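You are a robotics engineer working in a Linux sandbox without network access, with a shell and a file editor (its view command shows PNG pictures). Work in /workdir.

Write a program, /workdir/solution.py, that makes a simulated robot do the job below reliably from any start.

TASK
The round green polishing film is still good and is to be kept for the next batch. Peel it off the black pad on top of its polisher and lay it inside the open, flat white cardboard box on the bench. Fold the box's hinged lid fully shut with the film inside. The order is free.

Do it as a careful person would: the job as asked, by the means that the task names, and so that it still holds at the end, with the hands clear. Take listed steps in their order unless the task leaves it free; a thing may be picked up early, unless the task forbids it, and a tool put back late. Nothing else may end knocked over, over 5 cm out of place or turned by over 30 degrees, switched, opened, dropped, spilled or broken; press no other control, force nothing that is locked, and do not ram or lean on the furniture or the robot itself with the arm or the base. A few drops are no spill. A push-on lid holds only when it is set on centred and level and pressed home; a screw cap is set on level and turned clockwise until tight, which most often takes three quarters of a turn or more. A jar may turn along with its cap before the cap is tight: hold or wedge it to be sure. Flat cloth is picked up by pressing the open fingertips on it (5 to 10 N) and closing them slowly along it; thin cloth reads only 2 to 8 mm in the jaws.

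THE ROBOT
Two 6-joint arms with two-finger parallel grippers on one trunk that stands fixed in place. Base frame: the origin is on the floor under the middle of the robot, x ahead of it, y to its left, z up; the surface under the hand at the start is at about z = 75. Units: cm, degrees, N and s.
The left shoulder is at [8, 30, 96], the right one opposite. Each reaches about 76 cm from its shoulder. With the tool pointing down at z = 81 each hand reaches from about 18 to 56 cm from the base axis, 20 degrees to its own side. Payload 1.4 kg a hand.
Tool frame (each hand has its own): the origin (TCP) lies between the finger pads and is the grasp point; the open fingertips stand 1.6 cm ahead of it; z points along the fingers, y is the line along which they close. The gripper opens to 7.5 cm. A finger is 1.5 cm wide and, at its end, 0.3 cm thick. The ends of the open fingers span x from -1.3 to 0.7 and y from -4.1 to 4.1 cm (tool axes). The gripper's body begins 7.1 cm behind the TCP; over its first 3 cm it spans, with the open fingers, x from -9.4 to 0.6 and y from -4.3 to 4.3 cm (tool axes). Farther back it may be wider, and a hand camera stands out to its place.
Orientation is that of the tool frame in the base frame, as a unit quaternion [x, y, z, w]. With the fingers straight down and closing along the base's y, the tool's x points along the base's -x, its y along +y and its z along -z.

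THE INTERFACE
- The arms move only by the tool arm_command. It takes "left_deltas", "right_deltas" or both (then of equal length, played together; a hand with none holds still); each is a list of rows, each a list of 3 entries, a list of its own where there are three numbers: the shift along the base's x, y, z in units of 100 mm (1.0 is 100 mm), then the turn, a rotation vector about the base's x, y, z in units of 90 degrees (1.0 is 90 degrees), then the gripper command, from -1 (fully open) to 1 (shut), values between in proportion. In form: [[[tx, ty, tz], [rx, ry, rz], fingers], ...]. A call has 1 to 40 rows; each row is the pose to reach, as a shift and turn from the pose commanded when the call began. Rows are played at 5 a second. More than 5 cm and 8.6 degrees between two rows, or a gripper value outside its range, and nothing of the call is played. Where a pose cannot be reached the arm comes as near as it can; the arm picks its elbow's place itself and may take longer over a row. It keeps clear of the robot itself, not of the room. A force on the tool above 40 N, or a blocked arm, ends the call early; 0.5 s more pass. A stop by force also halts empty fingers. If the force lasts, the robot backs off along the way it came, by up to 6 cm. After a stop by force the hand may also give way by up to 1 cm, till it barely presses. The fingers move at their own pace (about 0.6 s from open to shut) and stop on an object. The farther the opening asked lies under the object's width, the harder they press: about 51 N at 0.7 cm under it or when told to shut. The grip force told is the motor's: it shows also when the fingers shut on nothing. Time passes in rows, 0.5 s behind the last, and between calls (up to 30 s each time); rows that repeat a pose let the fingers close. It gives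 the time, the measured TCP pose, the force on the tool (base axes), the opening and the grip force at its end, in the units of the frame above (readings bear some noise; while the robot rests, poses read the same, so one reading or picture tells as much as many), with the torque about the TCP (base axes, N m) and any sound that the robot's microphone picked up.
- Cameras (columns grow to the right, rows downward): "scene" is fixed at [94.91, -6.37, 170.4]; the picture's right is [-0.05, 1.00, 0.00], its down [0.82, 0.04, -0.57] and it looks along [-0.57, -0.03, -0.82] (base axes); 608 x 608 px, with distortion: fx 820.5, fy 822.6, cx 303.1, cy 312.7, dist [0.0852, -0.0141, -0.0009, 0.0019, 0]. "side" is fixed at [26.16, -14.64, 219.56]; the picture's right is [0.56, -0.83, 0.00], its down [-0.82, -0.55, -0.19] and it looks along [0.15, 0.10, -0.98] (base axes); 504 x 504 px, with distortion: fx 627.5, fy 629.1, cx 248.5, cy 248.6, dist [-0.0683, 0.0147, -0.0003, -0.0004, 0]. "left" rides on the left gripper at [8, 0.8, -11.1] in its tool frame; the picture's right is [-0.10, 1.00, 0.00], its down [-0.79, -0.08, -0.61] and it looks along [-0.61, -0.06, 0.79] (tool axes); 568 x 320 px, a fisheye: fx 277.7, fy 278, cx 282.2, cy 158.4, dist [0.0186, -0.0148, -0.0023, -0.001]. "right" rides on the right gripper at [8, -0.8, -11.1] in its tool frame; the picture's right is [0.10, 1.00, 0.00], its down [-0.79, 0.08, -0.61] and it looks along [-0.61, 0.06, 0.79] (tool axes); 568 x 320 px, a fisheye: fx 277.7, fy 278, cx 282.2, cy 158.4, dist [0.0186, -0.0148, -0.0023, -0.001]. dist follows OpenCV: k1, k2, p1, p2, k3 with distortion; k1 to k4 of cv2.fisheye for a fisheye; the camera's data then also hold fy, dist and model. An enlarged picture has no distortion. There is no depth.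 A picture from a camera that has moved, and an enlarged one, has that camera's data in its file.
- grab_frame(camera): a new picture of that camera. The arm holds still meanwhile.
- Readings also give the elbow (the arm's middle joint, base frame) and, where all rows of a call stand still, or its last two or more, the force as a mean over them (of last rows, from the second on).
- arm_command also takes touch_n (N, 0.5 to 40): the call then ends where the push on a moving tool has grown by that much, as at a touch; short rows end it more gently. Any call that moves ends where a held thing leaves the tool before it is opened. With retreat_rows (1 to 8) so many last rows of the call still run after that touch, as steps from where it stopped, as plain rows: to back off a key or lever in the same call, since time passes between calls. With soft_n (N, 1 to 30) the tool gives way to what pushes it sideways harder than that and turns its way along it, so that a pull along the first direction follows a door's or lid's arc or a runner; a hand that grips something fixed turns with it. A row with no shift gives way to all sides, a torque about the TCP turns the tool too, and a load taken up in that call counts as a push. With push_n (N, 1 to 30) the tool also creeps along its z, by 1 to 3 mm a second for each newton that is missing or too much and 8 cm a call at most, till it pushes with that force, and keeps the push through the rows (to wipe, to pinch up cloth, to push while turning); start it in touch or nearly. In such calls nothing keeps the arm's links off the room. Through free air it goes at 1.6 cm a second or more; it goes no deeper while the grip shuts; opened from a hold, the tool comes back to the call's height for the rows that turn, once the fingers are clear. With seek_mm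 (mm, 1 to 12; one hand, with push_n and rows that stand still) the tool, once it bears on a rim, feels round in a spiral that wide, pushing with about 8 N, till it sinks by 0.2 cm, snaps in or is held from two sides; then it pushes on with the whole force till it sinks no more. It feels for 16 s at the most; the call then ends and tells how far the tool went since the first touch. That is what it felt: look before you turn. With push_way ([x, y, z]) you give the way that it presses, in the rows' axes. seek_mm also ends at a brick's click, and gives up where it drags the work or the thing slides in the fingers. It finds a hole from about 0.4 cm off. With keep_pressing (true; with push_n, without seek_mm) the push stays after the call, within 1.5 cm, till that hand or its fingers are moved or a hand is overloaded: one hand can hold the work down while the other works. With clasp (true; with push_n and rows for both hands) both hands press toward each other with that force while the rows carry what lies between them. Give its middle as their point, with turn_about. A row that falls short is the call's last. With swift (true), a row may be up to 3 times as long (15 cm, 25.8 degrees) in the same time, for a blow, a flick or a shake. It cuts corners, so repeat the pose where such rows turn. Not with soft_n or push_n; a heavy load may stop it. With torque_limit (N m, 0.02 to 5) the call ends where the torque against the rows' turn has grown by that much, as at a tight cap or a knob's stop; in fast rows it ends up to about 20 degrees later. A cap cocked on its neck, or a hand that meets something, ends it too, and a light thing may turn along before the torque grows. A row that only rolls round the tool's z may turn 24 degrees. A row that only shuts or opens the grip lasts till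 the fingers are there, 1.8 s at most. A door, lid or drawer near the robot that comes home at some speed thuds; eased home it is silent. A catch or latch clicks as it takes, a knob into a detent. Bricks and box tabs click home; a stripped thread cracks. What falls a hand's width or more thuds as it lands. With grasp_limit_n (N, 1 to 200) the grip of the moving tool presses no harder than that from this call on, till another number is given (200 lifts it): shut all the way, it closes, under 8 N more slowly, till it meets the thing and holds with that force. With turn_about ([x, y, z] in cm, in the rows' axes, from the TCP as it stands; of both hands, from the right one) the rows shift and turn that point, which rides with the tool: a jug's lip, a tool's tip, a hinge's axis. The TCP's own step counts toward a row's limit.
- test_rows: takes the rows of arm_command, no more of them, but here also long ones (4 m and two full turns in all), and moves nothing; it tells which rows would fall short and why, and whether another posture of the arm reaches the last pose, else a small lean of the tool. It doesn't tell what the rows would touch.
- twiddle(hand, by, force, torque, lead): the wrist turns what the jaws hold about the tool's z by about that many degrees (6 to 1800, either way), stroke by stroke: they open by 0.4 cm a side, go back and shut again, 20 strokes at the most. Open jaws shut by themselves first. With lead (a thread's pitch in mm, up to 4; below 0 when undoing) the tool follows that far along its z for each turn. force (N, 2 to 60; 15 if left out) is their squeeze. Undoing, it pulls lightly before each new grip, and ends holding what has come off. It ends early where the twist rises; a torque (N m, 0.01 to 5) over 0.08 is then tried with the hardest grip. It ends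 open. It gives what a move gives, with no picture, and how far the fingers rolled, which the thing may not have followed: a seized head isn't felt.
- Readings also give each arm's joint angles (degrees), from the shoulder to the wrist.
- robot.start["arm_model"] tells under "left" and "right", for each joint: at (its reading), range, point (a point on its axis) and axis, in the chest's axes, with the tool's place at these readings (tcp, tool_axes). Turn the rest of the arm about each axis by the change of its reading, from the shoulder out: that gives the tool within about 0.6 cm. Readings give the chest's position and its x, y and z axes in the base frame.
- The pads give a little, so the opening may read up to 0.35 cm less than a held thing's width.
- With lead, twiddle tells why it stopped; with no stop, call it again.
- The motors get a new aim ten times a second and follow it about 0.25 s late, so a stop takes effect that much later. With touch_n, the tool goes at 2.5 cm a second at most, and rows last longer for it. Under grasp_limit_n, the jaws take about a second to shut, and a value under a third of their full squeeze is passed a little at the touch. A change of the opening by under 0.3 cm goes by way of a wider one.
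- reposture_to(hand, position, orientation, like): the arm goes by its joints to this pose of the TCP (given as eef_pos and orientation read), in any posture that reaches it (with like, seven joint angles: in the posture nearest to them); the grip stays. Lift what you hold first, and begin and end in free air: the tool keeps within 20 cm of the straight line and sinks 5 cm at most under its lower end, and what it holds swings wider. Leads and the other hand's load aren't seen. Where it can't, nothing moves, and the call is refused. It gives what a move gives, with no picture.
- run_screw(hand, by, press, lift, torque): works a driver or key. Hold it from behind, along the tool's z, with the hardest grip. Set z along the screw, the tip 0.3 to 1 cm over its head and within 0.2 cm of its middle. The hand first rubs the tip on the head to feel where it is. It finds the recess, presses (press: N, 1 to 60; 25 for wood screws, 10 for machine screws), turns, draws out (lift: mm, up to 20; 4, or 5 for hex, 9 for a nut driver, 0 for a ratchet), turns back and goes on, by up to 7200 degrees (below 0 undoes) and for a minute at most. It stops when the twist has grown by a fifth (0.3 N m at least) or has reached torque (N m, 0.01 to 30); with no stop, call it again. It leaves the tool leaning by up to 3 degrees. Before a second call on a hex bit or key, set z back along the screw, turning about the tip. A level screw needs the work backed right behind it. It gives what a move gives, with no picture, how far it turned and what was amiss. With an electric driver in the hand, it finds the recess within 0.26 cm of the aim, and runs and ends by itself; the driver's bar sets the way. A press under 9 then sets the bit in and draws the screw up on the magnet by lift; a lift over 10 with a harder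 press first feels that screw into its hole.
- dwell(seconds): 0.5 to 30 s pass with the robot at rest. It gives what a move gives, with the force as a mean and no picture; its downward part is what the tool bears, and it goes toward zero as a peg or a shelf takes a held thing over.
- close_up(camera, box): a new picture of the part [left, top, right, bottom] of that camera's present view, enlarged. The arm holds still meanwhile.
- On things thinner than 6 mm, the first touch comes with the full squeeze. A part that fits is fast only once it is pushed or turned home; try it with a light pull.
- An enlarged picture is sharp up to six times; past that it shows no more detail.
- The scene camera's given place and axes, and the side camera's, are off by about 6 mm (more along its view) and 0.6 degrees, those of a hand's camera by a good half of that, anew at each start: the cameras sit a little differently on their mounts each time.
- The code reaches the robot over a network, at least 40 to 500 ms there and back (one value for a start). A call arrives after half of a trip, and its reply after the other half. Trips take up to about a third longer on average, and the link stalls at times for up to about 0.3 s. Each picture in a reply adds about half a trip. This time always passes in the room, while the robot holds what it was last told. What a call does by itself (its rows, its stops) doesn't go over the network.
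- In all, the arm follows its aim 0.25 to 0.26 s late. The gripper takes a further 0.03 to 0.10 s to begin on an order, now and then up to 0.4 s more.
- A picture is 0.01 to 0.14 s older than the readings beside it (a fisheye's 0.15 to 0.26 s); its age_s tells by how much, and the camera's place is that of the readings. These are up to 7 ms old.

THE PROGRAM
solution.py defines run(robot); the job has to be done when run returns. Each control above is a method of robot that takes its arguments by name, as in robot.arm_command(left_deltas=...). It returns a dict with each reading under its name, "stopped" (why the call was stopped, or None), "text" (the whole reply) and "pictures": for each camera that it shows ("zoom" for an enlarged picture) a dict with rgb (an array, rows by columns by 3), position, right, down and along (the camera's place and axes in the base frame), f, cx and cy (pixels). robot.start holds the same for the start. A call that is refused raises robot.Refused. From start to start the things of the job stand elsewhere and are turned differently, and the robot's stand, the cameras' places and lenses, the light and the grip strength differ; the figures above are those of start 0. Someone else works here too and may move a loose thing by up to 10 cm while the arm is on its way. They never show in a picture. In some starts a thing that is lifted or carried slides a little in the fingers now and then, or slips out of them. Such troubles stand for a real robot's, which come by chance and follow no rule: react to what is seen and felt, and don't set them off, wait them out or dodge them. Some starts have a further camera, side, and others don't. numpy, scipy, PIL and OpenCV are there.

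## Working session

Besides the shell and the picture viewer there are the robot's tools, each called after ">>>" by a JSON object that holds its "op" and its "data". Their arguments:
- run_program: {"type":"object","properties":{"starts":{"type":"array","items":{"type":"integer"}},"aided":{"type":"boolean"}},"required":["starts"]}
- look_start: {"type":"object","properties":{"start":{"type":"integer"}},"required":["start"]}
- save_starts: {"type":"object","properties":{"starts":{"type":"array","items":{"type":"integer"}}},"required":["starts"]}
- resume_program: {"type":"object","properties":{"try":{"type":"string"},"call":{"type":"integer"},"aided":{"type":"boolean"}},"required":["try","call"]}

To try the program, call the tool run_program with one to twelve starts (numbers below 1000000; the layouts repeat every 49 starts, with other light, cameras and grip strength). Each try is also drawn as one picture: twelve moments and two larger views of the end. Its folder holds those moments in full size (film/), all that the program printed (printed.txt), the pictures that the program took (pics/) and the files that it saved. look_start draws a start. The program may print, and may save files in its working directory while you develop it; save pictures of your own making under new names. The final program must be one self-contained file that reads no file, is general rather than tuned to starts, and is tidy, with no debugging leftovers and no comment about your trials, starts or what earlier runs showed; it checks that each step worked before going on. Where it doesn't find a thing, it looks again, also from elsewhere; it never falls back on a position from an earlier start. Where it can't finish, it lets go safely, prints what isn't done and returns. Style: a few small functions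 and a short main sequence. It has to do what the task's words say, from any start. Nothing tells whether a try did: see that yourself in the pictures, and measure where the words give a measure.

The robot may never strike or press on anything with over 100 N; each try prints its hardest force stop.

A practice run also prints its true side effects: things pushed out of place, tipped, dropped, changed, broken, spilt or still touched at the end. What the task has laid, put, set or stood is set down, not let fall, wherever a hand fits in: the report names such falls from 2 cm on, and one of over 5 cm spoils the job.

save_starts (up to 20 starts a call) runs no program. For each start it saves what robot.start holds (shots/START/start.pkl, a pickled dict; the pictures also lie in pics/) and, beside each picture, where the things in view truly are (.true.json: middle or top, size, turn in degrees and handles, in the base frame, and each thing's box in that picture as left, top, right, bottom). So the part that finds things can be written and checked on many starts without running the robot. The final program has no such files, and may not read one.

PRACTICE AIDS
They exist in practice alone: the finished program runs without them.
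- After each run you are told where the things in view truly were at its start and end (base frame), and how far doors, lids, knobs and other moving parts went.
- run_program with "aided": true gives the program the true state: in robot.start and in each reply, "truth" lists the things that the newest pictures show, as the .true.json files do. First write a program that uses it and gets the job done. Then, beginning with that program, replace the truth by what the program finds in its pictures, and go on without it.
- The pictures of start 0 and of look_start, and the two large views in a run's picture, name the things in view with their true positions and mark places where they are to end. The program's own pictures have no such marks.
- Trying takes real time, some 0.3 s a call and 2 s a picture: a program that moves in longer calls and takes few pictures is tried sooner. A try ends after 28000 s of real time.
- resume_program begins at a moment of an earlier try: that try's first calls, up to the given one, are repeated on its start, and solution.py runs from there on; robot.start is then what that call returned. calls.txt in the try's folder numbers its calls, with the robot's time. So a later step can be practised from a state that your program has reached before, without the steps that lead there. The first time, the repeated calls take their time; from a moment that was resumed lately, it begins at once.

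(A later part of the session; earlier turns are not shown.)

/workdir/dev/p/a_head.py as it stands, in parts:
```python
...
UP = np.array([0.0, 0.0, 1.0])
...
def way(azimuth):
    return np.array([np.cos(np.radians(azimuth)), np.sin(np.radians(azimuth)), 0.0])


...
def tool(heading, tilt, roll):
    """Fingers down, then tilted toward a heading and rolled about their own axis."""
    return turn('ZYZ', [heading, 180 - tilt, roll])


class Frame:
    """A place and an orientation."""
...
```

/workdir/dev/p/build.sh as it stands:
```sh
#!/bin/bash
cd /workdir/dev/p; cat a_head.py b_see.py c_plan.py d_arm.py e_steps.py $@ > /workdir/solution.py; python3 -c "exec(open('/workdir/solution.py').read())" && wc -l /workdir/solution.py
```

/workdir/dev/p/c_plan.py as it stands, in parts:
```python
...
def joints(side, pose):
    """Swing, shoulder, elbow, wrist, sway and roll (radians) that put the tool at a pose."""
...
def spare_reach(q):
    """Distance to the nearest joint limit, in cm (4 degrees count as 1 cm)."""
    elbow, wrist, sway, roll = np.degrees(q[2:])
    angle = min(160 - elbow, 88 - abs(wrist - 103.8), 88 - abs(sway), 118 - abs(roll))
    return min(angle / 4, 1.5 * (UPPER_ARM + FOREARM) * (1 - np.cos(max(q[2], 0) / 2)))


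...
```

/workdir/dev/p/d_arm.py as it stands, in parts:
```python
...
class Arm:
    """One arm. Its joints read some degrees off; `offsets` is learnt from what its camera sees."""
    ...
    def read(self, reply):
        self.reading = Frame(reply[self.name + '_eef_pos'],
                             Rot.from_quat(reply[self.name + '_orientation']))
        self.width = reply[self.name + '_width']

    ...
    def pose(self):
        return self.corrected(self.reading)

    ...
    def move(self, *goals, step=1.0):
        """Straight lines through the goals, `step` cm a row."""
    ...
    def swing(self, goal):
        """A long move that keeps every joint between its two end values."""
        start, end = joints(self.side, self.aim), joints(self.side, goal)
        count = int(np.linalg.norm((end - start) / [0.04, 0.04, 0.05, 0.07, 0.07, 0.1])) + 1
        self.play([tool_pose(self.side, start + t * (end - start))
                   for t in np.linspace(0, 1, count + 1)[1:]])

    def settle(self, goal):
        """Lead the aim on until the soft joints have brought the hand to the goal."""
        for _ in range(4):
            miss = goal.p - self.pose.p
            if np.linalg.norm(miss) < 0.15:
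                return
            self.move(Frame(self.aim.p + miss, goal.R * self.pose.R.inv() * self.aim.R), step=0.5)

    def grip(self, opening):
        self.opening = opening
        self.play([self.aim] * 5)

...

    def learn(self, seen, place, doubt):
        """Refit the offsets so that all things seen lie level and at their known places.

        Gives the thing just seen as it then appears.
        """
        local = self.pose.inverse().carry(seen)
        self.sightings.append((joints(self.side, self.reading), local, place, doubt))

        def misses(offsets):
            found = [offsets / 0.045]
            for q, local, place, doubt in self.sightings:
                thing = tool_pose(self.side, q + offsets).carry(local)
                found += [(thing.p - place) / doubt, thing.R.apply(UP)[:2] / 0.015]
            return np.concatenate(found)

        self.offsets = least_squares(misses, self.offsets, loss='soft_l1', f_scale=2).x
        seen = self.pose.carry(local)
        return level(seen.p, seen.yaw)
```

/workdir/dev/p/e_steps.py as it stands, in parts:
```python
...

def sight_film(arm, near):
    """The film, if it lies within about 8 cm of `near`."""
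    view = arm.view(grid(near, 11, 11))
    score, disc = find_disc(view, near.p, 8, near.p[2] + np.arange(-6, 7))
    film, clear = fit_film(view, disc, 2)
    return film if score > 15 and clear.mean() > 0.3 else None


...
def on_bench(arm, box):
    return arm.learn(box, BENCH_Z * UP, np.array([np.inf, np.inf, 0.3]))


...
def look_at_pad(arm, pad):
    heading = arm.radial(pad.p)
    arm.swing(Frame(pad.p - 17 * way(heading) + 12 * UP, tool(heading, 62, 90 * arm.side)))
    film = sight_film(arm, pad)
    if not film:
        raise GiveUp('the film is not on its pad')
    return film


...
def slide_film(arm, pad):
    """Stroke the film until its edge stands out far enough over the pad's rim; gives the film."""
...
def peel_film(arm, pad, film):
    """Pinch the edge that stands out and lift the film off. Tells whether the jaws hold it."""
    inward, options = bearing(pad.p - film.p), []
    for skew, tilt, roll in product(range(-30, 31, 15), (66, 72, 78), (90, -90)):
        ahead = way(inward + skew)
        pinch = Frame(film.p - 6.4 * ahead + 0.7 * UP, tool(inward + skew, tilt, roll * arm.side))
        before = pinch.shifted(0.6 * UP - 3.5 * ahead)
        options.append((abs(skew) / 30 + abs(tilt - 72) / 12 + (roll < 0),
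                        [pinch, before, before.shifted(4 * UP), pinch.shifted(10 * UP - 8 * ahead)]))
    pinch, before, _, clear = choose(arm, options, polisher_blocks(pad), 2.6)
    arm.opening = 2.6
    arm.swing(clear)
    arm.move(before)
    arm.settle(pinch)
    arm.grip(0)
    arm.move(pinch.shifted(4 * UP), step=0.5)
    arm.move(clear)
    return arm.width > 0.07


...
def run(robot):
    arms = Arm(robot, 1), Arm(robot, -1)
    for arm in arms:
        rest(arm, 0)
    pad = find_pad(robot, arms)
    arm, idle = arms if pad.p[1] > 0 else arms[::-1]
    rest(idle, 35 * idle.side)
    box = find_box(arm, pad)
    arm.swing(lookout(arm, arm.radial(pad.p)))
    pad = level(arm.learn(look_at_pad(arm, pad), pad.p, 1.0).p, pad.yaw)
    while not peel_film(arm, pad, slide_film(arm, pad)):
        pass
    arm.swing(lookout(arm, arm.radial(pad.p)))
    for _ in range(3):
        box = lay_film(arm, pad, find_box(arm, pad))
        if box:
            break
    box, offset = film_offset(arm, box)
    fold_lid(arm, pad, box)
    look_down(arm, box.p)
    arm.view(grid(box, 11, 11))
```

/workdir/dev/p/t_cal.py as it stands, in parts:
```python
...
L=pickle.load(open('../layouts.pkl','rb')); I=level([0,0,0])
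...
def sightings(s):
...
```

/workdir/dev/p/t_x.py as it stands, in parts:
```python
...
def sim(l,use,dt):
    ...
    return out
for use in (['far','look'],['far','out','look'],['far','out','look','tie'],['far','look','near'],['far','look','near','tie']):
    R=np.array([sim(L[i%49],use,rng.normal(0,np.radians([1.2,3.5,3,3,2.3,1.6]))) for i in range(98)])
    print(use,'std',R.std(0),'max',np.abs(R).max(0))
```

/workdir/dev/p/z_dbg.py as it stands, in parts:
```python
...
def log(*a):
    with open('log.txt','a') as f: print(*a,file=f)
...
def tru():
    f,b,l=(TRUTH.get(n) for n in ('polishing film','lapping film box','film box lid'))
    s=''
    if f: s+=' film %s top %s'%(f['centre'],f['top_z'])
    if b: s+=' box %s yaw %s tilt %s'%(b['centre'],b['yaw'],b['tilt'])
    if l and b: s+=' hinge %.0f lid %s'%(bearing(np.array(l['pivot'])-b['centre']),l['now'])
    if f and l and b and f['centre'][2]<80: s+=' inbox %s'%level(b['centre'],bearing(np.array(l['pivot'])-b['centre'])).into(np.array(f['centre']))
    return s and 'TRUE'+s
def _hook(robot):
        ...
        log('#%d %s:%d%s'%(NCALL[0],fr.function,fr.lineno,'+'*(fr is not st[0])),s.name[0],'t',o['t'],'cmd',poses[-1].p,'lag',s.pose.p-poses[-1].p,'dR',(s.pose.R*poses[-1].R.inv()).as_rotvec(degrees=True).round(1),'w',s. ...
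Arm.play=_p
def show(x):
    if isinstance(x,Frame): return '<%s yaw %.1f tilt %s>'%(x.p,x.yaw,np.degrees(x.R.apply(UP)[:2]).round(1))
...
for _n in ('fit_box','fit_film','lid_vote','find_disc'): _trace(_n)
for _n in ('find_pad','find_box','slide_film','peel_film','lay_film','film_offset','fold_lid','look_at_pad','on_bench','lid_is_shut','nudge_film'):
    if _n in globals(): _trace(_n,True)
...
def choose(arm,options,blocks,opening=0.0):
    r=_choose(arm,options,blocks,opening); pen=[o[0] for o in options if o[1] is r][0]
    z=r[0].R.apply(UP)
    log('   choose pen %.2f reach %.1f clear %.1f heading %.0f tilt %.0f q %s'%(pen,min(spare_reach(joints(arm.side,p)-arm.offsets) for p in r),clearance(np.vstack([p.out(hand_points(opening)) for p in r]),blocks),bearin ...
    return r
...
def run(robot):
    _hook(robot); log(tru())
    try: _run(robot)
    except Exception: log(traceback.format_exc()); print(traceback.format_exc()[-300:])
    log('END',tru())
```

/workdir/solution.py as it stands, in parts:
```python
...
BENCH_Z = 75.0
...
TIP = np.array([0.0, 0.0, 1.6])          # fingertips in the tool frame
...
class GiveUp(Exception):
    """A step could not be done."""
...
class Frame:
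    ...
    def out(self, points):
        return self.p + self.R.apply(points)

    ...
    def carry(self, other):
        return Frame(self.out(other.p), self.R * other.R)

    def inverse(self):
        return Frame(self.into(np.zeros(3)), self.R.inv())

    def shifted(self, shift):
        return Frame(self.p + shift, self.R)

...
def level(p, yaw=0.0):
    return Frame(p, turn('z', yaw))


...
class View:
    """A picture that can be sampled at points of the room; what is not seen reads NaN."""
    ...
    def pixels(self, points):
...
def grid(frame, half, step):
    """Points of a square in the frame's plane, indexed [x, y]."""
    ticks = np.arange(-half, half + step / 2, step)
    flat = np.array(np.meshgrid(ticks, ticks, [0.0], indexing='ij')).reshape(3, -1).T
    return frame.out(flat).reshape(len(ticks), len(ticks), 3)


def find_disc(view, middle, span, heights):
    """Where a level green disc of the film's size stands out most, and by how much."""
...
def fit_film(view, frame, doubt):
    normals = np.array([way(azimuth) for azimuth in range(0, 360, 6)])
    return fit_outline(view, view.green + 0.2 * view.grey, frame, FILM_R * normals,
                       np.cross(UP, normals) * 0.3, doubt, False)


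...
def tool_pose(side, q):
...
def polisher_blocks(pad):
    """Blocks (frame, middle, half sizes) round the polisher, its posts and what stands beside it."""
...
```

```bash
cd /workdir/dev/p; python3 - <<'E'
s=open('t_x.py').read()
s=s.replace("print(use,'std',R.std(0),'max',np.abs(R).max(0))","print(use,'p50',np.percentile(np.abs(R),50,axis=0),'p90',np.percentile(np.abs(R),90,axis=0))")
s=s.replace("sim(L[i%49],","sim(G[i%len(G)],").replace("for use in (","""def ok(l):
    side=1 if l['film'][1]>0 else -1
    return spare_reach(joints(side,Frame(l['film']-3.3*way(l['yaw'])+1.2*UP,tool(l['yaw'],66,0))))>1
G=[l for l in L if ok(l)]; print(len(G)); print([(tuple(l['film'][:2].round()),l['yaw']) for l in L if not ok(l)])
for use in (""")
open('t_x.py','w').write(s)
E
python3 t_x.py
```

```text
scene err mean [ 0.01 -0.03  0.37] std [0.74 0.84 0.78] [2.34 2.53 2.54]
35
[((np.float64(72.0), np.float64(3.0)), np.float64(0.0)), ((np.float64(72.0), np.float64(3.0)), np.float64(0.0)), ((np.float64(72.0), np.float64(-2.0)), np.float64(0.0)), ((np.float64(77.0), np.float64(25.0)), np.float64(45.0)), ((np.float64(74.0), np.float64(-27.0)), np.float64(-45.0)), ((np.float64(77.0), np.float64(18.0)), np.float64(45.0)), ((np.float64(72.0), np.float64(-2.0)), np.float64(0.0)), ((np.float64(72.0), np.float64(3.0)), np.float64(0.0)), ((np.float64(72.0), np.float64(-2.0)), np.float64(0.0)), ((np.float64(72.0), np.float64(3.0)), np.float64(0.0)), ((np.float64(72.0), np.float64(3.0)), np.float64(0.0)), ((np.float64(72.0), np.float64(3.0)), np.float64(0.0)), ((np.float64(72.0), np.float64(3.0)), np.float64(0.0)), ((np.float64(77.0), np.float64(32.0)), np.float64(45.0))]
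['far', 'look'] p50 [0.22 0.42 0.35 0.27 0.36 0.29] p90 [0.53 0.89 0.7  0.69 0.78 0.6 ]
['far', 'out', 'look'] p50 [0.25 0.29 0.35 0.29 0.25 0.27] p90 [0.62 0.66 0.78 0.66 0.59 0.69]
['far', 'out', 'look', 'tie'] p50 [0.22 0.3  0.29 0.26 0.29 0.2 ] p90 [0.49 0.79 0.73 0.56 0.6  0.65]
['far', 'look', 'near'] p50 [0.15 0.32 0.26 0.15 0.26 0.18] p90 [0.42 0.69 0.58 0.37 0.5  0.41]
['far', 'look', 'near', 'tie'] p50 [0.14 0.24 0.21 0.12 0.22 0.15] p90 [0.34 0.63 0.55 0.36 0.5  0.4 ]
```

```bash
cd /workdir/dev/p; python3 - <<'E'
s=open('d_arm.py').read()
i=s.index('    def learn')
s=s[:i]+'''    def learn(self, seen, place, doubts):
        """Refit the offsets so that all things seen lie level and at their known places.

        `doubts` are those of x, y, z and the tilt. Gives the thing just seen as it then appears.
        """
        local = self.pose.inverse().carry(seen)
        self.sightings.append((joints(self.side, self.reading), local, place, doubts))

        def misses(offsets):
            found = [np.degrees(offsets) / 3]
            for q, local, place, doubts in self.sightings:
                thing = tool_pose(self.side, q + offsets).carry(local)
                found += [(thing.p - place) / doubts[:3], np.degrees(thing.R.apply(UP)[:2]) / doubts[3]]
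            return np.concatenate(found)

        self.offsets = least_squares(misses, self.offsets, loss='soft_l1', f_scale=2).x
        seen = self.pose.carry(local)
        return level(seen.p, seen.yaw)
'''
open('d_arm.py','w').write(s)
s=open('e_steps.py').read()
s=s.replace('''    return arm.learn(box, BENCH_Z * UP, np.array([np.inf, np.inf, 0.3]))''','''    far = max(np.linalg.norm(box.p - arm.pose.p) / 15, 1)
    return arm.learn(box, BENCH_Z * UP, [np.inf, np.inf, 0.25 * far, 0.7 * far**2])''')
s=s.replace("pad.p, 1.0).p","pad.p, [0.9, 0.9, 0.9, 0.4]).p")
s=s.replace('''    arm.swing(Frame(pad.p - 17 * way(heading) + 12 * UP, tool(heading, 62, 90 * arm.side)))
    film = sight_film(arm, pad)
    if not film:
        raise GiveUp('the film is not on its pad')
    return film
''','''    arm.swing(Frame(pad.p - 17 * way(heading) + 12 * UP, tool(heading + 12 * arm.side, 62, 90 * arm.side)))
    return sight_film(arm, pad, 6)
''')
s=s.replace('''def sight_film(arm, near):
    """The film, if it lies within about 8 cm of `near`."""
    view = arm.view(grid(near, 11, 11))
    score, disc = find_disc(view, near.p, 8, near.p[2] + np.arange(-6, 7))
    film, clear = fit_film(view, disc, 2)
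    return film if score > 15 and clear.mean() > 0.3 else None
''','''def sight_film(arm, near, span):
    """The film, measured in a close-up; it is to lie within `span` of `near`."""
    view = arm.view(grid(near, 8 + span / 2, 8 + span / 2))
    score, disc = find_disc(view, near.p, span, near.p[2] + np.linspace(-span, span, 13))
    film, clear = fit_film(view, disc, span / 3)
    if score < 10 or clear.mean() < 0.3:
        raise GiveUp('the film is not on its pad')
    return film
''')
s=s.replace('''    pinch, before, _, clear = choose(arm, options, polisher_blocks(pad), 2.6)
    arm.opening = 2.6
    arm.swing(clear)
    arm.move(before)
    arm.settle(pinch)
    arm.grip(0)
    arm.move(pinch.shifted(4 * UP), step=0.5)
''','''    pinch, before, near, clear = choose(arm, options, polisher_blocks(pad), 2.6)
    arm.swing(clear)
    arm.move(near)
    shift = sight_film(arm, level(film.p), 2).p - film.p
    arm.opening = 2.6
    arm.move(before.shifted(shift))
    arm.settle(pinch.shifted(shift))
    arm.grip(0)
    arm.move(pinch.shifted(4 * UP), step=0.5)
''').replace("before.shifted(4 * UP), pinch","before.shifted(3.5 * UP - ahead), pinch")
s=s.replace('''    while not peel_film(arm, pad, slide_film(arm, pad)):
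        pass
''','''    if not any(peel_film(arm, pad, slide_film(arm, pad)) for _ in range(3)):
        raise GiveUp('the film could not be pinched')
''')
open('e_steps.py','w').write(s)
s=open('z_dbg.py').read()
s=s.replace("Arm.play=_p\n","""        if any(k in SRC(fr) for k in SHOTS): snap(s)
Arm.play=_p
SHOTS=[]
def SRC(fr): return open('solution.py').read().split('\\n')[fr.lineno-1] if SHOTS else ''
def snap(s):
    s.robot.grab_frame(camera=s.name); v=SCENE[0]; X=s.pose.out(TIP*2); u,w=v.pixels(X); Q=12*v.focal[0]/np.linalg.norm(X-v.eye)
    s.robot.close_up(camera='scene',box=[int(max(0,u-Q)),int(max(0,w-Q)),int(min(608,u+Q)),int(min(608,w+Q))]); log('      snap',tru())
SCENE=[]
""").replace("_hook(robot); log(tru())","_hook(robot); log(tru())\n    if 'scene' in robot.start['pictures']: SCENE.append(View(robot.start['pictures']['scene']))")
s=s.replace("def SRC(fr): return open('solution.py').read().split('\\n')[fr.lineno-1] if SHOTS else ''","def SRC(fr): return (fr.code_context or [''])[0]")
s=s.replace("print(traceback.format_exc()[-300:])","print(traceback.format_exc().strip().split('\\n')[-1])")
s=s.replace("'look_at_pad',","'sight_film',")
open('z_dbg.py','w').write(s)
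E
echo "SHOTS=['stroke - depth','arm.grip(']" > z_opt.py; ./build.sh z_dbg.py z_opt.py
```

```text
741 /workdir/solution.py
```

>>> {"op": "run_program", "data": {"starts": [0,7], "aided": true}}

```text
start 0: the program ran to its end; ended at 246 s after 110 calls; force stops 0; side effects: none; picture: runs/015_start0/film.png
truly, at the start (base frame, cm): polishing film middle [71.8, -6.9, 101.9]; lapping film box middle [44.7, -15.1, 75.7], turned -11.0 degrees; film box lid middle [46.7, -4.2, 82.3], turned to 125.0 degrees (shut 0.0, open 125.0); start key middle [55.4, 36.2, 87.0], slid to -0.0 (shut 0.0, open 0.1); waste water tub middle [51.0, -38.5, 80.0], turned -90.0 degrees; mains switch middle [53.4, 33.4, 78.5], turned to 12.0 degrees (shut -12.0, open 12.0); clear key middle [55.4, 38.4, 87.0], slid to -0.0 (shut 0.0, open 0.1); short-tailed cable coil middle [37.4, 42.3, 76.1], turned -90.0 degrees; down key middle [55.4, 42.9, 87.0], slid to -0.0 (shut 0.0, open 0.1); up key middle [55.4, 45.1, 87.0], slid to -0.0 (shut 0.0, open 0.1); mains switch middle [53.9, -15.2, 78.5], turned to 12.0 degrees (shut -12.0, open 12.0); mode key middle [55.4, 47.4, 87.0], slid to -0.0 (shut 0.0, open 0.1); start key middle [55.9, -12.5, 87.0], slid to -0.0 (shut 0.0, open 0.1); bottle cap middle [56.3, 11.7, 90.2], turned -70.0 degrees; masking tape roll middle [59.4, 22.3, 76.0], turned -60.0 degrees; front right clamp lever middle [59.7, 32.4, 104.3], turned to 112.0 degrees (shut 0.0, open 115.0)
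truly, at the end (base frame, cm): polishing film middle [45.5, -17.5, 75.8]; lapping film box middle [45.2, -18.1, 75.7], turned -8.0 degrees; film box lid middle [45.2, -18.2, 76.5], turned to -0.0 degrees (shut 0.0, open 125.0); front right clamp lever middle [61.9, -17.9, 104.3], turned to 0.0 degrees (shut 0.0, open 115.0); start key middle [55.9, -12.5, 87.0], slid to -0.0 (shut 0.0, open 0.1); clear key middle [55.9, -10.3, 87.0], slid to -0.0 (shut 0.0, open 0.1); jog key middle [56.0, -8.0, 87.0], slid to -0.0 (shut 0.0, open 0.1); down key middle [56.0, -5.8, 87.0], slid to -0.0 (shut 0.0, open 0.1); up key middle [56.0, -3.5, 87.0], slid to -0.0 (shut 0.0, open 0.1); mains switch middle [53.9, -15.2, 78.5], turned to 12.0 degrees (shut -12.0, open 12.0); platen crank middle [71.1, -7.2, 100.0], turned to 0.0 degrees (shut 0.0, open 360.0); short-tailed cable coil middle [37.4, 42.3, 76.1], turned -90.0 degrees; rubber polishing pad middle [71.8, -7.0, 101.6], turned -90.0 degrees; mode key middle [56.1, -1.3, 87.0], slid to -0.0 (shut 0.0, open 0.1); platen middle [71.8, -6.9, 100.8], turned to -0.0 degrees (shut 0.0, open 360.0); front left clamp lever middle [61.4, 3.6, 104.3], turned to 0.0 degrees (shut 0.0, open 115.0)
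truly, parts that move: film box lid turns from 0 (shut) to 125 (open) degrees: 125 at the start, -0 to 125 on the way, -0 at the end; start key slides from 0 (shut) to 1 (open) mm: -0 at the start, -0 to -0 on the way, -0 at the end; mains switch turns from -12 (shut) to 12 (open) degrees: 12 at the start, 12 to 12 on the way, 12 at the end; clear key slides from 0 (shut) to 1 (open) mm: -0 at the start, -0 to -0 on the way, -0 at the end; down key slides from 0 (shut) to 1 (open) mm: -0 at the start, -0 to -0 on the way, -0 at the end; up key slides from 0 (shut) to 1 (open) mm: -0 at the start, -0 to -0 on the way, -0 at the end; mains switch turns from -12 (shut) to 12 (open) degrees: 12 at the start, 12 to 12 on the way, 12 at the end; mode key slides from 0 (shut) to 1 (open) mm: -0 at the start, -0 to -0 on the way, -0 at the end

start 7: the program ran to its end; ended at 143 s after 82 calls; force stops 0; side effects: none; picture: runs/015_start7/film.png
truly, at the start (base frame, cm): polishing film middle [61.8, 3.1, 101.9]; lapping film box middle [31.4, 4.7, 75.7], turned -179.0 degrees; film box lid middle [31.7, -6.4, 82.3], turned to 125.0 degrees (shut 0.0, open 125.0); waste water tub middle [41.0, -28.5, 80.0], turned -90.0 degrees; bottle cap middle [46.3, 21.7, 90.2], turned -70.0 degrees; water bottle middle [46.3, 21.7, 82.8], turned -70.0 degrees; masking tape roll middle [49.4, 32.3, 76.0], turned -60.0 degrees; mains switch middle [43.4, 43.4, 78.5], turned to 12.0 degrees (shut -12.0, open 12.0); start key middle [45.4, 46.2, 87.0], slid to -0.0 (shut 0.0, open 0.1); bottle cap middle [56.0, -40.5, 90.2], turned -70.0 degrees; clear key middle [45.4, 48.4, 87.0], slid to -0.0 (shut 0.0, open 0.1); water bottle middle [56.0, -40.5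, 82.8], turned -70.0 degrees; jog key middle [45.4, 50.6, 87.0], slid to -0.0 (shut 0.0, open 0.1); mode key middle [46.1, 8.7, 87.0], slid to -0.0 (shut 0.0, open 0.1); front right clamp lever middle [49.7, 42.4, 104.3], turned to 112.0 degrees (shut 0.0, open 115.0); down key middle [45.4, 52.9, 87.0], slid to -0.0 (shut 0.0, open 0.1)
truly, at the end (base frame, cm): polishing film middle [32.3, 6.7, 75.4]; lapping film box middle [32.0, 6.5, 75.7], turned -177.0 degrees; film box lid middle [32.0, 6.6, 76.5], turned to 0.4 degrees (shut 0.0, open 125.0); front left clamp lever middle [51.4, 13.6, 104.3], turned to 0.0 degrees (shut 0.0, open 115.0); bottle cap middle [46.3, 21.7, 90.2], turned -70.0 degrees; mode key middle [46.1, 8.7, 87.0], slid to -0.0 (shut 0.0, open 0.1); up key middle [46.0, 6.5, 87.0], slid to -0.0 (shut 0.0, open 0.1); down key middle [46.0, 4.2, 87.0], slid to -0.0 (shut 0.0, open 0.1); jog key middle [46.0, 2.0, 87.0], slid to -0.0 (shut 0.0, open 0.1); clear key middle [45.9, -0.3, 87.0], slid to -0.0 (shut 0.0, open 0.1); start key middle [45.9, -2.5, 87.0], slid to -0.0 (shut 0.0, open 0.1); front right clamp lever middle [51.9, -7.9, 104.3], turned to 0.0 degrees (shut 0.0, open 115.0); rubber polishing pad middle [61.8, 3.1, 101.6], turned -90.0 degrees; platen middle [61.8, 3.1, 100.8], turned to -0.0 degrees (shut 0.0, open 360.0); water bottle middle [46.3, 21.7, 82.8], turned -70.0 degrees; second fibre polisher middle [58.6, 2.8, 91.2], turned -91.0 degrees
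truly, parts that move: film box lid turns from 0 (shut) to 125 (open) degrees: 125 at the start, 0.4 to 125 on the way, 0.4 at the end; mains switch turns from -12 (shut) to 12 (open) degrees: 12 at the start, 12 to 12 on the way, 12 at the end; start key slides from 0 (shut) to 1 (open) mm: -0 at the start, -0 to -0 on the way, -0 at the end; clear key slides from 0 (shut) to 1 (open) mm: -0 at the start, -0 to -0 on the way, -0 at the end; jog key slides from 0 (shut) to 1 (open) mm: -0 at the start, -0 to -0 on the way, -0 at the end; mode key slides from 0 (shut) to 1 (open) mm: -0 at the start, -0 to -0 on the way, -0 at the end; front right clamp lever turns from 0 (shut) to 115 (open) degrees: 112 at the start, 0 to 112 on the way, 0 at the end; down key slides from 0 (shut) to 1 (open) mm: -0 at the start, -0 to -0 on the way, -0 at the end
```

```bash
cd /workdir; cut -c1-250 runs/015_start0/log.txt | grep -v "find_disc\|lid_vote" | sed -n '12,200p'; ls runs/015_start0/pics | grep png | tr '\n' ' '
```

```text
#9 run:647 r t 29.6 cmd [ 39.9  -17.87 113.  ] lag [ 0.19 -0.05  0.05] dR [ 0.1  0.2 -0.2] w 0.0 F [ 1.4  1.5 -1.5]
#10 look_at_pad:503 r t 35.2 cmd [ 55.82 -12.17 113.92] lag [-0.35  0.09 -0.17] dR [-0.2  0.9  0.6] w 0.0 F [-4.  -2.2 -2.9]
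   #12 fit_film -> <[ 72.47  -7.2  100.21] yaw 0.5 tilt [3.4 0.6]> clear 0.74 [0.75 0.74 0.74 0.75] 
   #12 sight_film -> <[ 72.47  -7.2  100.21] yaw 0.5 tilt [3.4 0.6]> TRUE film [71.8, -6.9, 101.9] top 101.9 box [44.7, -15.1, 75.7] yaw -11.0 tilt 0 hinge 79 lid 125.0
   offsets [ 1.5  3.   0.9 -3.8  1.   0.4]
   choose pen 1.00 reach 3.5 clear 3.4 heading -1 tilt 72 q [ 27.  46.  46. 110.  26.   9.]
#13 look_at_pad:503 r t 39.2 cmd [ 56.75 -11.96 114.1 ] lag [-0.16  0.02  0.16] dR [-0.1 -0.5 -0.1] w 0.0 F [-7.7 -4.1 -4.4]
   #15 fit_film -> <[ 72.72  -6.16 102.16] yaw 0.0 tilt [0.3 0.1]> clear 0.75 [0.75 0.74 0.75 0.76] 
   #15 sight_film -> <[ 72.72  -6.16 102.16] yaw 0.0 tilt [0.3 0.1]> TRUE film [71.8, -6.9, 101.9] top 101.9 box [44.7, -15.1, 75.7] yaw -11.0 tilt 0 hinge 79 lid 125.0
#16 slide_film:540 r t 45.3 cmd [ 61.05  -6.13 112.1 ] lag [-0.06 -0.22  0.13] dR [-0.3  0.3  0.3] w 0.0 F [-6.  -3.6 -2.7]
#17 slide_film:541 r t 48.7 cmd [ 67.05  -6.2  104.1 ] lag [-0.25  0.09  0.88] dR [ 0.6 -0.7 -0.2] w 0.0 F [0.2 1.  1.5]
#18 slide_film:542 r t 53.6 cmd [ 64.25  -6.17 101.6 ] lag [1.18 0.02 2.65] dR [ 2.6 -4.7 -0.2] w 0.0 F [7.5 1.4 2.6]
      snap TRUE film [70.8, -7.3, 101.9] top 101.9 box [44.7, -15.1, 75.7] yaw -11.0 tilt 0 hinge 79 lid 125.0
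#21 slide_film:543 r t 58.0 cmd [ 65.05  -6.18 106.1 ] lag [ 0.02 -0.09  0.44] dR [ 0.3 -0.6 -0.3] w 0.0 F [-6.7 -3.9 -1.7]
#22 slide_film:544 r t 60.5 cmd [ 61.05  -6.13 112.1 ] lag [ 0.34  0.14 -1.29] dR [-0.5  0.8  0.1] w 0.0 F [-1.4 -2.8 -4.1]
#23 look_at_pad:503 r t 65.2 cmd [ 56.75 -11.96 114.1 ] lag [ 0.26  0.23 -0.19] dR [ 0.2 -0.3 -0. ] w 0.0 F [1.  0.5 0.4]
   #25 fit_film -> <[ 71.58  -6.56 102.23] yaw -0.5 tilt [0.3 0.2]> clear 0.73 [0.75 0.75 0.68 0.76] 
   #25 sight_film -> <[ 71.58  -6.56 102.23] yaw -0.5 tilt [0.3 0.2]> TRUE film [70.7, -7.3, 101.9] top 101.9 box [44.7, -15.1, 75.7] yaw -11.0 tilt 0 hinge 79 lid 125.0
#26 slide_film:540 r t 71.7 cmd [ 61.05  -6.13 112.1 ] lag [-0.28 -0.32  0.29] dR [-0.3  0.   0.2] w 0.0 F [1.8 0.5 0.8]
#27 slide_film:541 r t 75.1 cmd [ 67.05  -6.2  104.1 ] lag [-0.21  0.05  0.84] dR [ 0.3 -0.5 -0.1] w 0.0 F [-1.3  0.9  0.7]
#28 slide_film:542 r t 79.8 cmd [ 64.25  -6.17 101.6 ] lag [1.35 0.1  2.66] dR [ 2.6 -4.9 -0.4] w 0.0 F [7.9 2.9 3.2]
      snap TRUE film [69.8, -7.6, 101.9] top 101.9 box [44.7, -15.1, 75.7] yaw -11.0 tilt 0 hinge 79 lid 125.0
#31 slide_film:543 r t 84.0 cmd [ 65.05  -6.18 106.1 ] lag [-0.   -0.12  0.06] dR [ 0.  -0.2 -0.5] w 0.0 F [-5.1 -2.3 -2.6]
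#32 slide_film:544 r t 86.6 cmd [ 61.05  -6.13 112.1 ] lag [ 0.4   0.03 -1.06] dR [-0.2  0.8  0.1] w 0.0 F [ 2.8  1.4 -1.5]
#33 look_at_pad:503 r t 91.2 cmd [ 56.75 -11.96 114.1 ] lag [ 0.22  0.25 -0.28] dR [ 0.2 -0.1 -0.1] w 0.0 F [5.1 3.  3.8]
   #35 fit_film -> <[ 70.13  -6.88 102.22] yaw 0.4 tilt [0.2 0. ]> clear 0.69 [0.74 0.74 0.55 0.74] 
   #35 sight_film -> <[ 70.13  -6.88 102.22] yaw 0.4 tilt [0.2 0. ]> TRUE film [69.2, -7.7, 101.9] top 101.9 box [44.7, -15.1, 75.7] yaw -11.0 tilt 0 hinge 79 lid 125.0
#36 slide_film:540 r t 97.3 cmd [ 61.05  -6.13 112.1 ] lag [-0.19 -0.17  0.19] dR [-0.2  0.4  0.4] w 0.0 F [-3.9 -2.9 -1.1]
#37 slide_film:541 r t 100.9 cmd [ 67.05  -6.2  104.1 ] lag [-0.19  0.09  0.69] dR [ 0.4 -0.3 -0.1] w 0.0 F [1.4 1.2 2. ]
#38 slide_film:542 r t 105.5 cmd [ 64.58  -6.17 101.6 ] lag [1.12 0.08 2.65] dR [ 2.5 -4.7 -0.1] w 0.0 F [6.4 2.4 2.4]
      snap TRUE film [68.8, -7.8, 101.9] top 101.9 box [44.7, -15.1, 75.7] yaw -11.0 tilt 0 hinge 79 lid 125.0
#41 slide_film:543 r t 109.7 cmd [ 65.38  -6.18 106.1 ] lag [-0.04 -0.16  0.29] dR [ 0.2 -0.3 -0.2] w 0.0 F [-7.4 -4.5 -2.4]
#42 slide_film:544 r t 112.5 cmd [ 61.05  -6.13 112.1 ] lag [ 0.31 -0.04 -1.15] dR [-0.4  0.8 -0.1] w 0.0 F [ 1.8  0.8 -0.2]
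#43 look_at_pad:503 r t 117.3 cmd [ 56.75 -11.96 114.1 ] lag [ 0.24  0.21 -0.42] dR [ 0.1  0.  -0. ] w 0.0 F [ 0.1  0.3 -1.2]
   #45 fit_film -> <[ 69.19  -7.19 102.23] yaw 1.1 tilt [-0.1  0. ]> clear 0.68 [0.75 0.74 0.58 0.67] 
   #45 sight_film -> <[ 69.19  -7.19 102.23] yaw 1.1 tilt [-0.1  0. ]> TRUE film [68.3, -7.9, 101.9] top 101.9 box [44.7, -15.1, 75.7] yaw -11.0 tilt 0 hinge 79 lid 125.0
   #45 slide_film -> <[ 69.19  -7.19 102.23] yaw 1.1 tilt [-0.1  0. ]> TRUE film [68.3, -7.9, 101.9] top 101.9 box [44.7, -15.1, 75.7] yaw -11.0 tilt 0 hinge 79 lid 125.0
   choose pen 0.00 reach 7.9 clear 2.1 heading 15 tilt 72 q [ 28.  60.  80.  89.  13. -86.]
#46 peel_film:558 r t 122.3 cmd [ 55.25 -10.82 112.93] lag [ 0.2  -0.25 -0.42] dR [-0.3  0.7 -0.6] w 0.0 F [4.7 1.2 1.1]
#47 peel_film:559 r t 124.7 cmd [ 58.64  -9.94 107.03] lag [-0.25  0.06  0.57] dR [ 0.5 -0.4 -0.2] w 0.0 F [0.1 1.  1.8]
   #49 fit_film -> <[ 69.35  -6.97 102.13] yaw 0.1 tilt [ 0.4 -0.3]> clear 0.54 [0.75 0.71 0.56 0.15] 
   #49 sight_film -> <[ 69.35  -6.97 102.13] yaw 0.1 tilt [ 0.4 -0.3]> TRUE film [68.3, -7.9, 101.9] top 101.9 box [44.7, -15.1, 75.7] yaw -11.0 tilt 0 hinge 79 lid 125.0
#50 peel_film:562 r t 128.2 cmd [ 59.77  -9.47 103.43] lag [-0.06  0.2   0.63] dR [ 0.3 -0.2 -0.4] w 2.59 F [-1.   0.   2.5]
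#51 peel_film:563+ r t 130.9 cmd [ 63.22  -8.79 102.2 ] lag [-0.38 -0.03 -0.04] dR [ 0.   0.3 -0.1] w 2.59 F [-4.8 -2.5  0.5]
#52 peel_film:563+ r t 132.4 cmd [ 63.54  -8.55 102.86] lag [-0.59 -0.19 -0.59] dR [-0.8  1.7 -0.1] w 2.63 F [-7.8 -2.2  1.2]
#53 peel_film:563+ r t 134.0 cmd [ 63.75  -8.4  103.42] lag [-0.79 -0.32 -1.1 ] dR [-1.3  2.9 -0.6] w 2.64 F [-7.7 -1.8 -0.7]
#54 peel_film:563+ r t 135.5 cmd [ 63.95  -8.26 103.92] lag [-0.96 -0.42 -1.61] dR [-1.8  4.  -1.1] w 2.63 F [-11.7  -4.3   1.1]
#55 peel_film:564 r t 137.7 cmd [ 63.95  -8.26 103.92] lag [-1.21 -0.48 -2.42] dR [-2.4  5.4 -1.4] w 0.15 F [-11.6  -3.8   1.2]
      snap TRUE film [66.8, -8.2, 103.4] top 108.2 box [44.7, -15.1, 75.7] yaw -11.0 tilt 0 hinge 79 lid 125.0
#58 peel_film:565 r t 141.5 cmd [ 62.99  -8.8  106.93] lag [-0.    0.18 -1.36] dR [-0.3  0.9  0.1] w 0.15 F [ 0.7  0.  -2.5]
#59 peel_film:566 r t 144.7 cmd [ 55.25 -10.82 112.93] lag [ 0.43  0.1  -0.07] dR [ 0.  -0.   0.3] w 0.15 F [ 3.4  0.8 -1.4]
   #59 peel_film -> True TRUE film [60.7, -9.5, 108.4] top 111.9 box [44.7, -15.1, 75.7] yaw -11.0 tilt 0 hinge 79 lid 125.0
#60 run:651 r t 149.2 cmd [ 39.92 -17.94 113.  ] lag [0.23 0.07 0.34] dR [ 0.6 -1.  -0.3] w 0.15 F [3.7 0.6 2.5]
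#61 look_down:483 r t 153.9 cmd [ 48.   -13.85 104.  ] lag [-0.12 -0.08  0.19] dR [ 0.3 -0.5 -0.1] w 0.15 F [-6.6 -2.3 -4.2]
   #64 fit_box -> <[ 45.26 -15.02  75.05] yaw 79.3 tilt [1.  2.3]> clear 0.69 [0.34 0.77 0.84 0.82] 
   offsets [ 1.2  3.1  1.1 -4.   0.5  0.1]
   #64 on_bench -> <[ 45.31 -14.93  75.03] yaw 79.6 tilt [0. 0.]> TRUE film [49.9, -12.6, 96.9] top 102.6 box [44.7, -15.1, 75.7] yaw -11.0 tilt 0 hinge 79 lid 125.0
   #64 find_box -> <[ 45.31 -14.93  75.03] yaw 79.6 tilt [0. 0.]> TRUE film [49.9, -12.6, 96.9] top 102.6 box [44.7, -15.1, 75.7] yaw -11.0 tilt 0 hinge 79 lid 125.0
   choose pen 0.65 reach 11.3 clear 3.3 heading 5 tilt 30 q [ 32.  78.  95. 137.  14. -65.]
#65 lay_film:588 r t 160.0 cmd [ 44.06 -15.03  93.91] lag [ 0.08 -0.05  0.57] dR [ 0.5 -0.6  0.3] w 0.15 F [-1.2 -1.9  1.1]
#66 lay_film:590+ r t 163.7 cmd [ 43.98 -14.98  87.34] lag [0.22 0.14 0.49] dR [ 0.4 -0.6  0.2] w 0.15 F [ 0.5 -0.6  2.3]
#67 lay_film:590+ r t 165.0 cmd [ 43.84 -15.18  87.42] lag [0.15 0.03 0.13] dR [ 0.2 -0.2 -0.1] w 0.15 F [ 1.1  1.2 -0.3]
#68 lay_film:590+ r t 166.2 cmd [ 43.91 -15.06  87.79] lag [ 0.06  0.   -0.25] dR [-0.2  0.2 -0.3] w 0.15 F [-2.7 -3.4 -1.2]
#69 lay_film:590+ r t 167.4 cmd [ 44.   -15.04  88.16] lag [ 0.08 -0.   -0.32] dR [-0.3  0.4 -0. ] w 0.15 F [ 1.5  1.  -1.9]
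   #71 fit_box -> <[ 45.98 -14.52  75.31] yaw 79.7 tilt [0.2 1.5]> clear 0.71 [0.39 0.83 0.83 0.8 ] 
   offsets [ 0.4  2.9  1.3 -4.8 -1.1 -0.7]
   #71 on_bench -> <[ 46.17 -14.34  75.08] yaw 80.3 tilt [0. 0.]> TRUE film [46.5, -14.8, 80.6] top 85.9 box [44.7, -15.1, 75.7] yaw -11.0 tilt 0 hinge 79 lid 125.0
#72 lay_film:590+ r t 171.1 cmd [ 44.85 -14.45  86.29] lag [-0.12 -0.08  0.13] dR [0.2 0.2 0. ] w 0.15 F [ 0.  -1.6  0.5]
#73 lay_film:590+ r t 172.7 cmd [ 45.04 -14.37  85.83] lag [-0.24 -0.1  -0.04] dR [0.3 0.4 0.2] w 0.15 F [-2.3 -2.2  1.3]
#74 lay_film:590+ r t 173.9 cmd [ 45.16 -14.36  86.01] lag [-0.06 -0.06  0.01] dR [ 0.2  0.2 -0.1] w 0.15 F [-2.9 -2.7  0.2]
#75 lay_film:590+ r t 175.1 cmd [ 44.98 -14.39  85.95] lag [ 0.17 -0.    0.08] dR [ 0.  -0.2 -0.2] w 0.15 F [ 2.   0.6 -0.6]
   #77 fit_box -> <[ 46.19 -14.22  75.15] yaw 80.4 tilt [0.2 0.5]> clear 0.69 [0.33 0.8  0.82 0.8 ] 
   offsets [ 0.3  2.7  1.2 -5.  -1.3 -0.9]
   #77 on_bench -> <[ 46.3  -14.17  75.08] yaw 80.5 tilt [0. 0.]> TRUE film [46.8, -14.5, 78.8] top 84.2 box [44.7, -15.1, 75.7] yaw -11.0 tilt 0 hinge 79 lid 125.0 inbox [ 0.98 -1.95  3.1 ]
#78 lay_film:590+ r t 179.5 cmd [ 43.27 -14.44  81.79] lag [0.17 0.17 0.32] dR [ 0.5 -0.5 -0.1] w 0.15 F [-3.8 -2.4  2.2]
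#79 lay_film:590+ r t 180.6 cmd [ 43.26 -14.61  81.55] lag [0.2  0.34 0.41] dR [ 0.7 -0.8  0.1] w 0.15 F [1.2 0.2 2.5]
#80 lay_film:590+ r t 181.8 cmd [ 43.23 -14.78  81.47] lag [0.14 0.25 0.3 ] dR [ 0.6 -0.6  0.1] w 0.15 F [-0.9  0.2  1.1]
   #82 fit_box -> <[ 46.49 -14.28  75.09] yaw 80.3 tilt [0.5 0.1]> clear 0.62 [0.19 0.68 0.8  0.81] 
   offsets [ 0.3  2.5  1.  -5.1 -1.2 -0.8]
   #82 on_bench -> <[ 46.58 -14.25  75.06] yaw 80.3 tilt [0. 0.]> TRUE film [45.6, -14.6, 76.2] top 80.0 box [44.7, -15.1, 75.7] yaw -11.0 tilt 0 hinge 79 lid 125.0 inbox [ 0.66 -0.79  0.5 ]
#83 lay_film:590+ r t 185.9 cmd [ 42.39 -14.87  78.29] lag [0.37 0.11 0.32] dR [ 0.3 -0.1  0.2] w 0.15 F [ 0.6 -1.   1.7]
#84 lay_film:590+ r t 187.1 cmd [ 42.16 -14.73  78.27] lag [0.36 0.09 0.2 ] dR [ 0.3 -0.3 -0.1] w 0.15 F [0.8 0.3 1.4]
   #86 fit_box -> <[ 46.56 -14.04  75.07] yaw 80.5 tilt [ 0.4 -0.5]> clear 0.47 [0.   0.4  0.8  0.67] 
   offsets [ 0.4  2.3  0.8 -5.  -1.  -0.7]
   #86 on_bench -> <[ 46.63 -14.01  75.05] yaw 80.4 tilt [0. 0.]> TRUE film [46.4, -14.6, 76.7] top 78.6 box [44.7, -15.1, 75.7] yaw -11.0 tilt 0 hinge 79 lid 125.0 inbox [ 0.81 -1.58  1.  ]
#87 lay_film:596+ r t 189.8 cmd [ 42.22 -14.49  78.39] lag [ 0.27 -0.04  0.01] dR [ 0.  -0.7 -0.3] w 0.15 F [ 1.4 -0.2 -0.2]
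#88 lay_film:596+ r t 191.1 cmd [ 42.31 -14.35  78.58] lag [ 0.11 -0.17 -0.18] dR [-0.4 -0.7 -0.4] w 0.15 F [ 1.7  1.7 -3.3]
#89 lay_film:596+ r t 192.2 cmd [ 42.48 -14.23  78.77] lag [-0.02 -0.14 -0.25] dR [-0.4 -0.3 -0.1] w 0.15 F [ 0.7  0.4 -3.3]
#90 lay_film:597 r t 194.4 cmd [ 42.48 -14.23  78.77] lag [-0.03 -0.11 -0.26] dR [-0.5 -0.3 -0.2] w 2.01 F [ 0.8 -0.3 -1.2]
      snap TRUE film [46.1, -14.0, 77.4] top 78.3 box [44.7, -15.1, 75.7] yaw -11.0 tilt 0 hinge 79 lid 125.0 inbox [ 1.34 -1.17  1.7 ]
#93 lay_film:598 r t 198.5 cmd [ 40.77 -14.42  81.82] lag [ 0.32  0.17 -0.36] dR [ 0.2 -0.3 -0. ] w 2.01 F [ 3.1  0.6 -1.8]
#94 lay_film:599 r t 201.1 cmd [ 45.39 -14.13  87.93] lag [-0.21  0.1  -0.41] dR [-0.3  0.5  0.1] w 2.01 F [-0.8 -0.6 -2.1]
#95 lay_film:600 r t 203.2 cmd [ 45.39 -14.13  87.93] lag [-0.16  0.04 -0.41] dR [-0.2  0.6 -0. ] w 0.0 F [ 1.1  1.6 -1.1]
      snap TRUE film [45.1, -14.5, 75.6] top 76.5 box [44.7, -15.1, 75.7] yaw -11.0 tilt 0 hinge 79 lid 125.0 inbox [ 0.66 -0.28 -0.1 ]
   #97 lay_film -> <[ 46.63 -14.01  75.05] yaw 80.4 tilt [0. 0.]> TRUE film [45.1, -14.5, 75.6] top 76.5 box [44.7, -15.1, 75.7] yaw -11.0 tilt 0 hinge 79 lid 125.0 inbox [ 0.66 -0.28 -0.1 ]
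   #99 fit_box -> <[ 46.52 -14.32  75.08] yaw 80.1 tilt [0.6 0.4]> clear 0.72 [0.4  0.83 0.82 0.82] 
   #99 fit_film -> <[ 46.94 -13.64  75.82] yaw 80.1 tilt [ 0.4 -4.3]> clear 0.58 [0.58 0.61 0.59 0.55] 
   offsets [ 0.3  2.3  0.9 -5.2 -1.  -0.7]
   #99 on_bench -> <[ 46.56 -14.31  75.06] yaw 80.1 tilt [0. 0.]> TRUE film [45.1, -14.5, 75.6] top 76.5 box [44.7, -15.1, 75.7] yaw -11.0 tilt 0 hinge 79 lid 125.0 inbox [ 0.66 -0.28 -0.1 ]
   #99 film_offset -> <[ 46.56 -14.31  75.06] yaw 80.1 tilt [0. 0.]> [ 0.73 -0.29  0.75] TRUE film [45.1, -14.5, 75.6] top 76.5 box [44.7, -15.1, 75.7] yaw -11.0 tilt 0 hinge 79 lid 125.0 inbox [ 0.66 -0.28 -0.1 ]
   choose pen 1.72 reach 3.3 clear 3.4 heading 35 tilt 35 q [ 44.  57.  63. 140.   5. -82.]
#100 fold_lid:630 r t 210.9 cmd [ 45.41 -14.13 100.  ] lag [ 0.03  0.05 -0.65] dR [-0.2  0.6 -0. ] w 0.0 F [-1.4 -0.8 -3.1]
#101 fold_lid:631 r t 214.4 cmd [49.05  3.73 96.  ] lag [-0.07 -0.44  0.08] dR [-0.1  0.3 -0.5] w 0.0 F [ 2.1 -0.3  1.4]
#102 fold_lid:632 r t 218.4 cmd [48.53  0.77 86.  ] lag [ 0.18  0.37 -0.01] dR [ 0.4 -0.6 -0. ] w 0.0 F [ 2.7  4.  -0.1]
#104 fold_lid:633 r t 231.2 cmd [ 44.95 -19.76  78.37] lag [0.14 0.1  0.28] dR [-0.2 -0.4 -0.4] w 0.0 F [-0.6  1.6  3.4]
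   !! None ['heard: thud']
#105 fold_lid:634 r t 233.8 cmd [ 44.95 -19.76  77.27] lag [0.76 0.28 0.98] dR [ 0.3 -2.1 -0.2] w 0.0 F [-3.6 -0.7  5.1]
#106 fold_lid:635 r t 237.8 cmd [ 44.95 -19.76  84.37] lag [-0.31 -0.03 -0.59] dR [-0.4  0.3 -0.2] w 0.0 F [-1.   0.1 -4.1]
#107 fold_lid:636 r t 241.0 cmd [ 44.95 -19.76  94.37] lag [-0.17 -0.07 -0.63] dR [-0.3  0.4 -0.2] w 0.0 F [-1.2  0.  -2.1]
   #107 fold_lid -> None TRUE film [45.5, -17.5, 75.8] top 76.4 box [45.2, -18.1, 75.7] yaw -8.0 tilt 0 hinge 82 lid -0.0 inbox [ 0.64 -0.21  0.1 ]
#108 look_down:483 r t 244.6 cmd [ 50.36 -22.42 104.  ] lag [0.03 0.02 0.07] dR [ 0.2 -0.3  0.4] w 0.0 F [-7.4 -2.2 -4.1]
END TRUE film [45.5, -17.5, 75.8] top 76.4 box [45.2, -18.1, 75.7] yaw -8.0 tilt 0 hinge 82 lid -0.0 inbox [ 0.64 -0.21  0.1 ]
000_left.png 000_right.png 000_scene.png 000_side.png 004_scene.png 009_right.png 010_right.png 011_zoom.png 016_right.png 017_zoom.png 019_right.png 020_zoom.png 026_right.png 027_zoom.png 032_right.png 033_zoom.png 039_right.png 040_zoom.png 046_right.png 047_zoom.png 053_right.png 054_zoom.png 060_right.png 061_zoom.png 065_right.png 066_zoom.png 074_right.png 075_zoom.png 082_right.png 083_right.png 084_zoom.png 091_right.png 092_zoom.png 098_right.png 099_zoom.png 104_right.png 105_zoom.png 108_right.png 109_zoom.png 115_right.png 116_zoom.png 121_right.png 122_zoom.png 123_right.png 124_zoom.png 137_right.png 138_zoom.png 
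```

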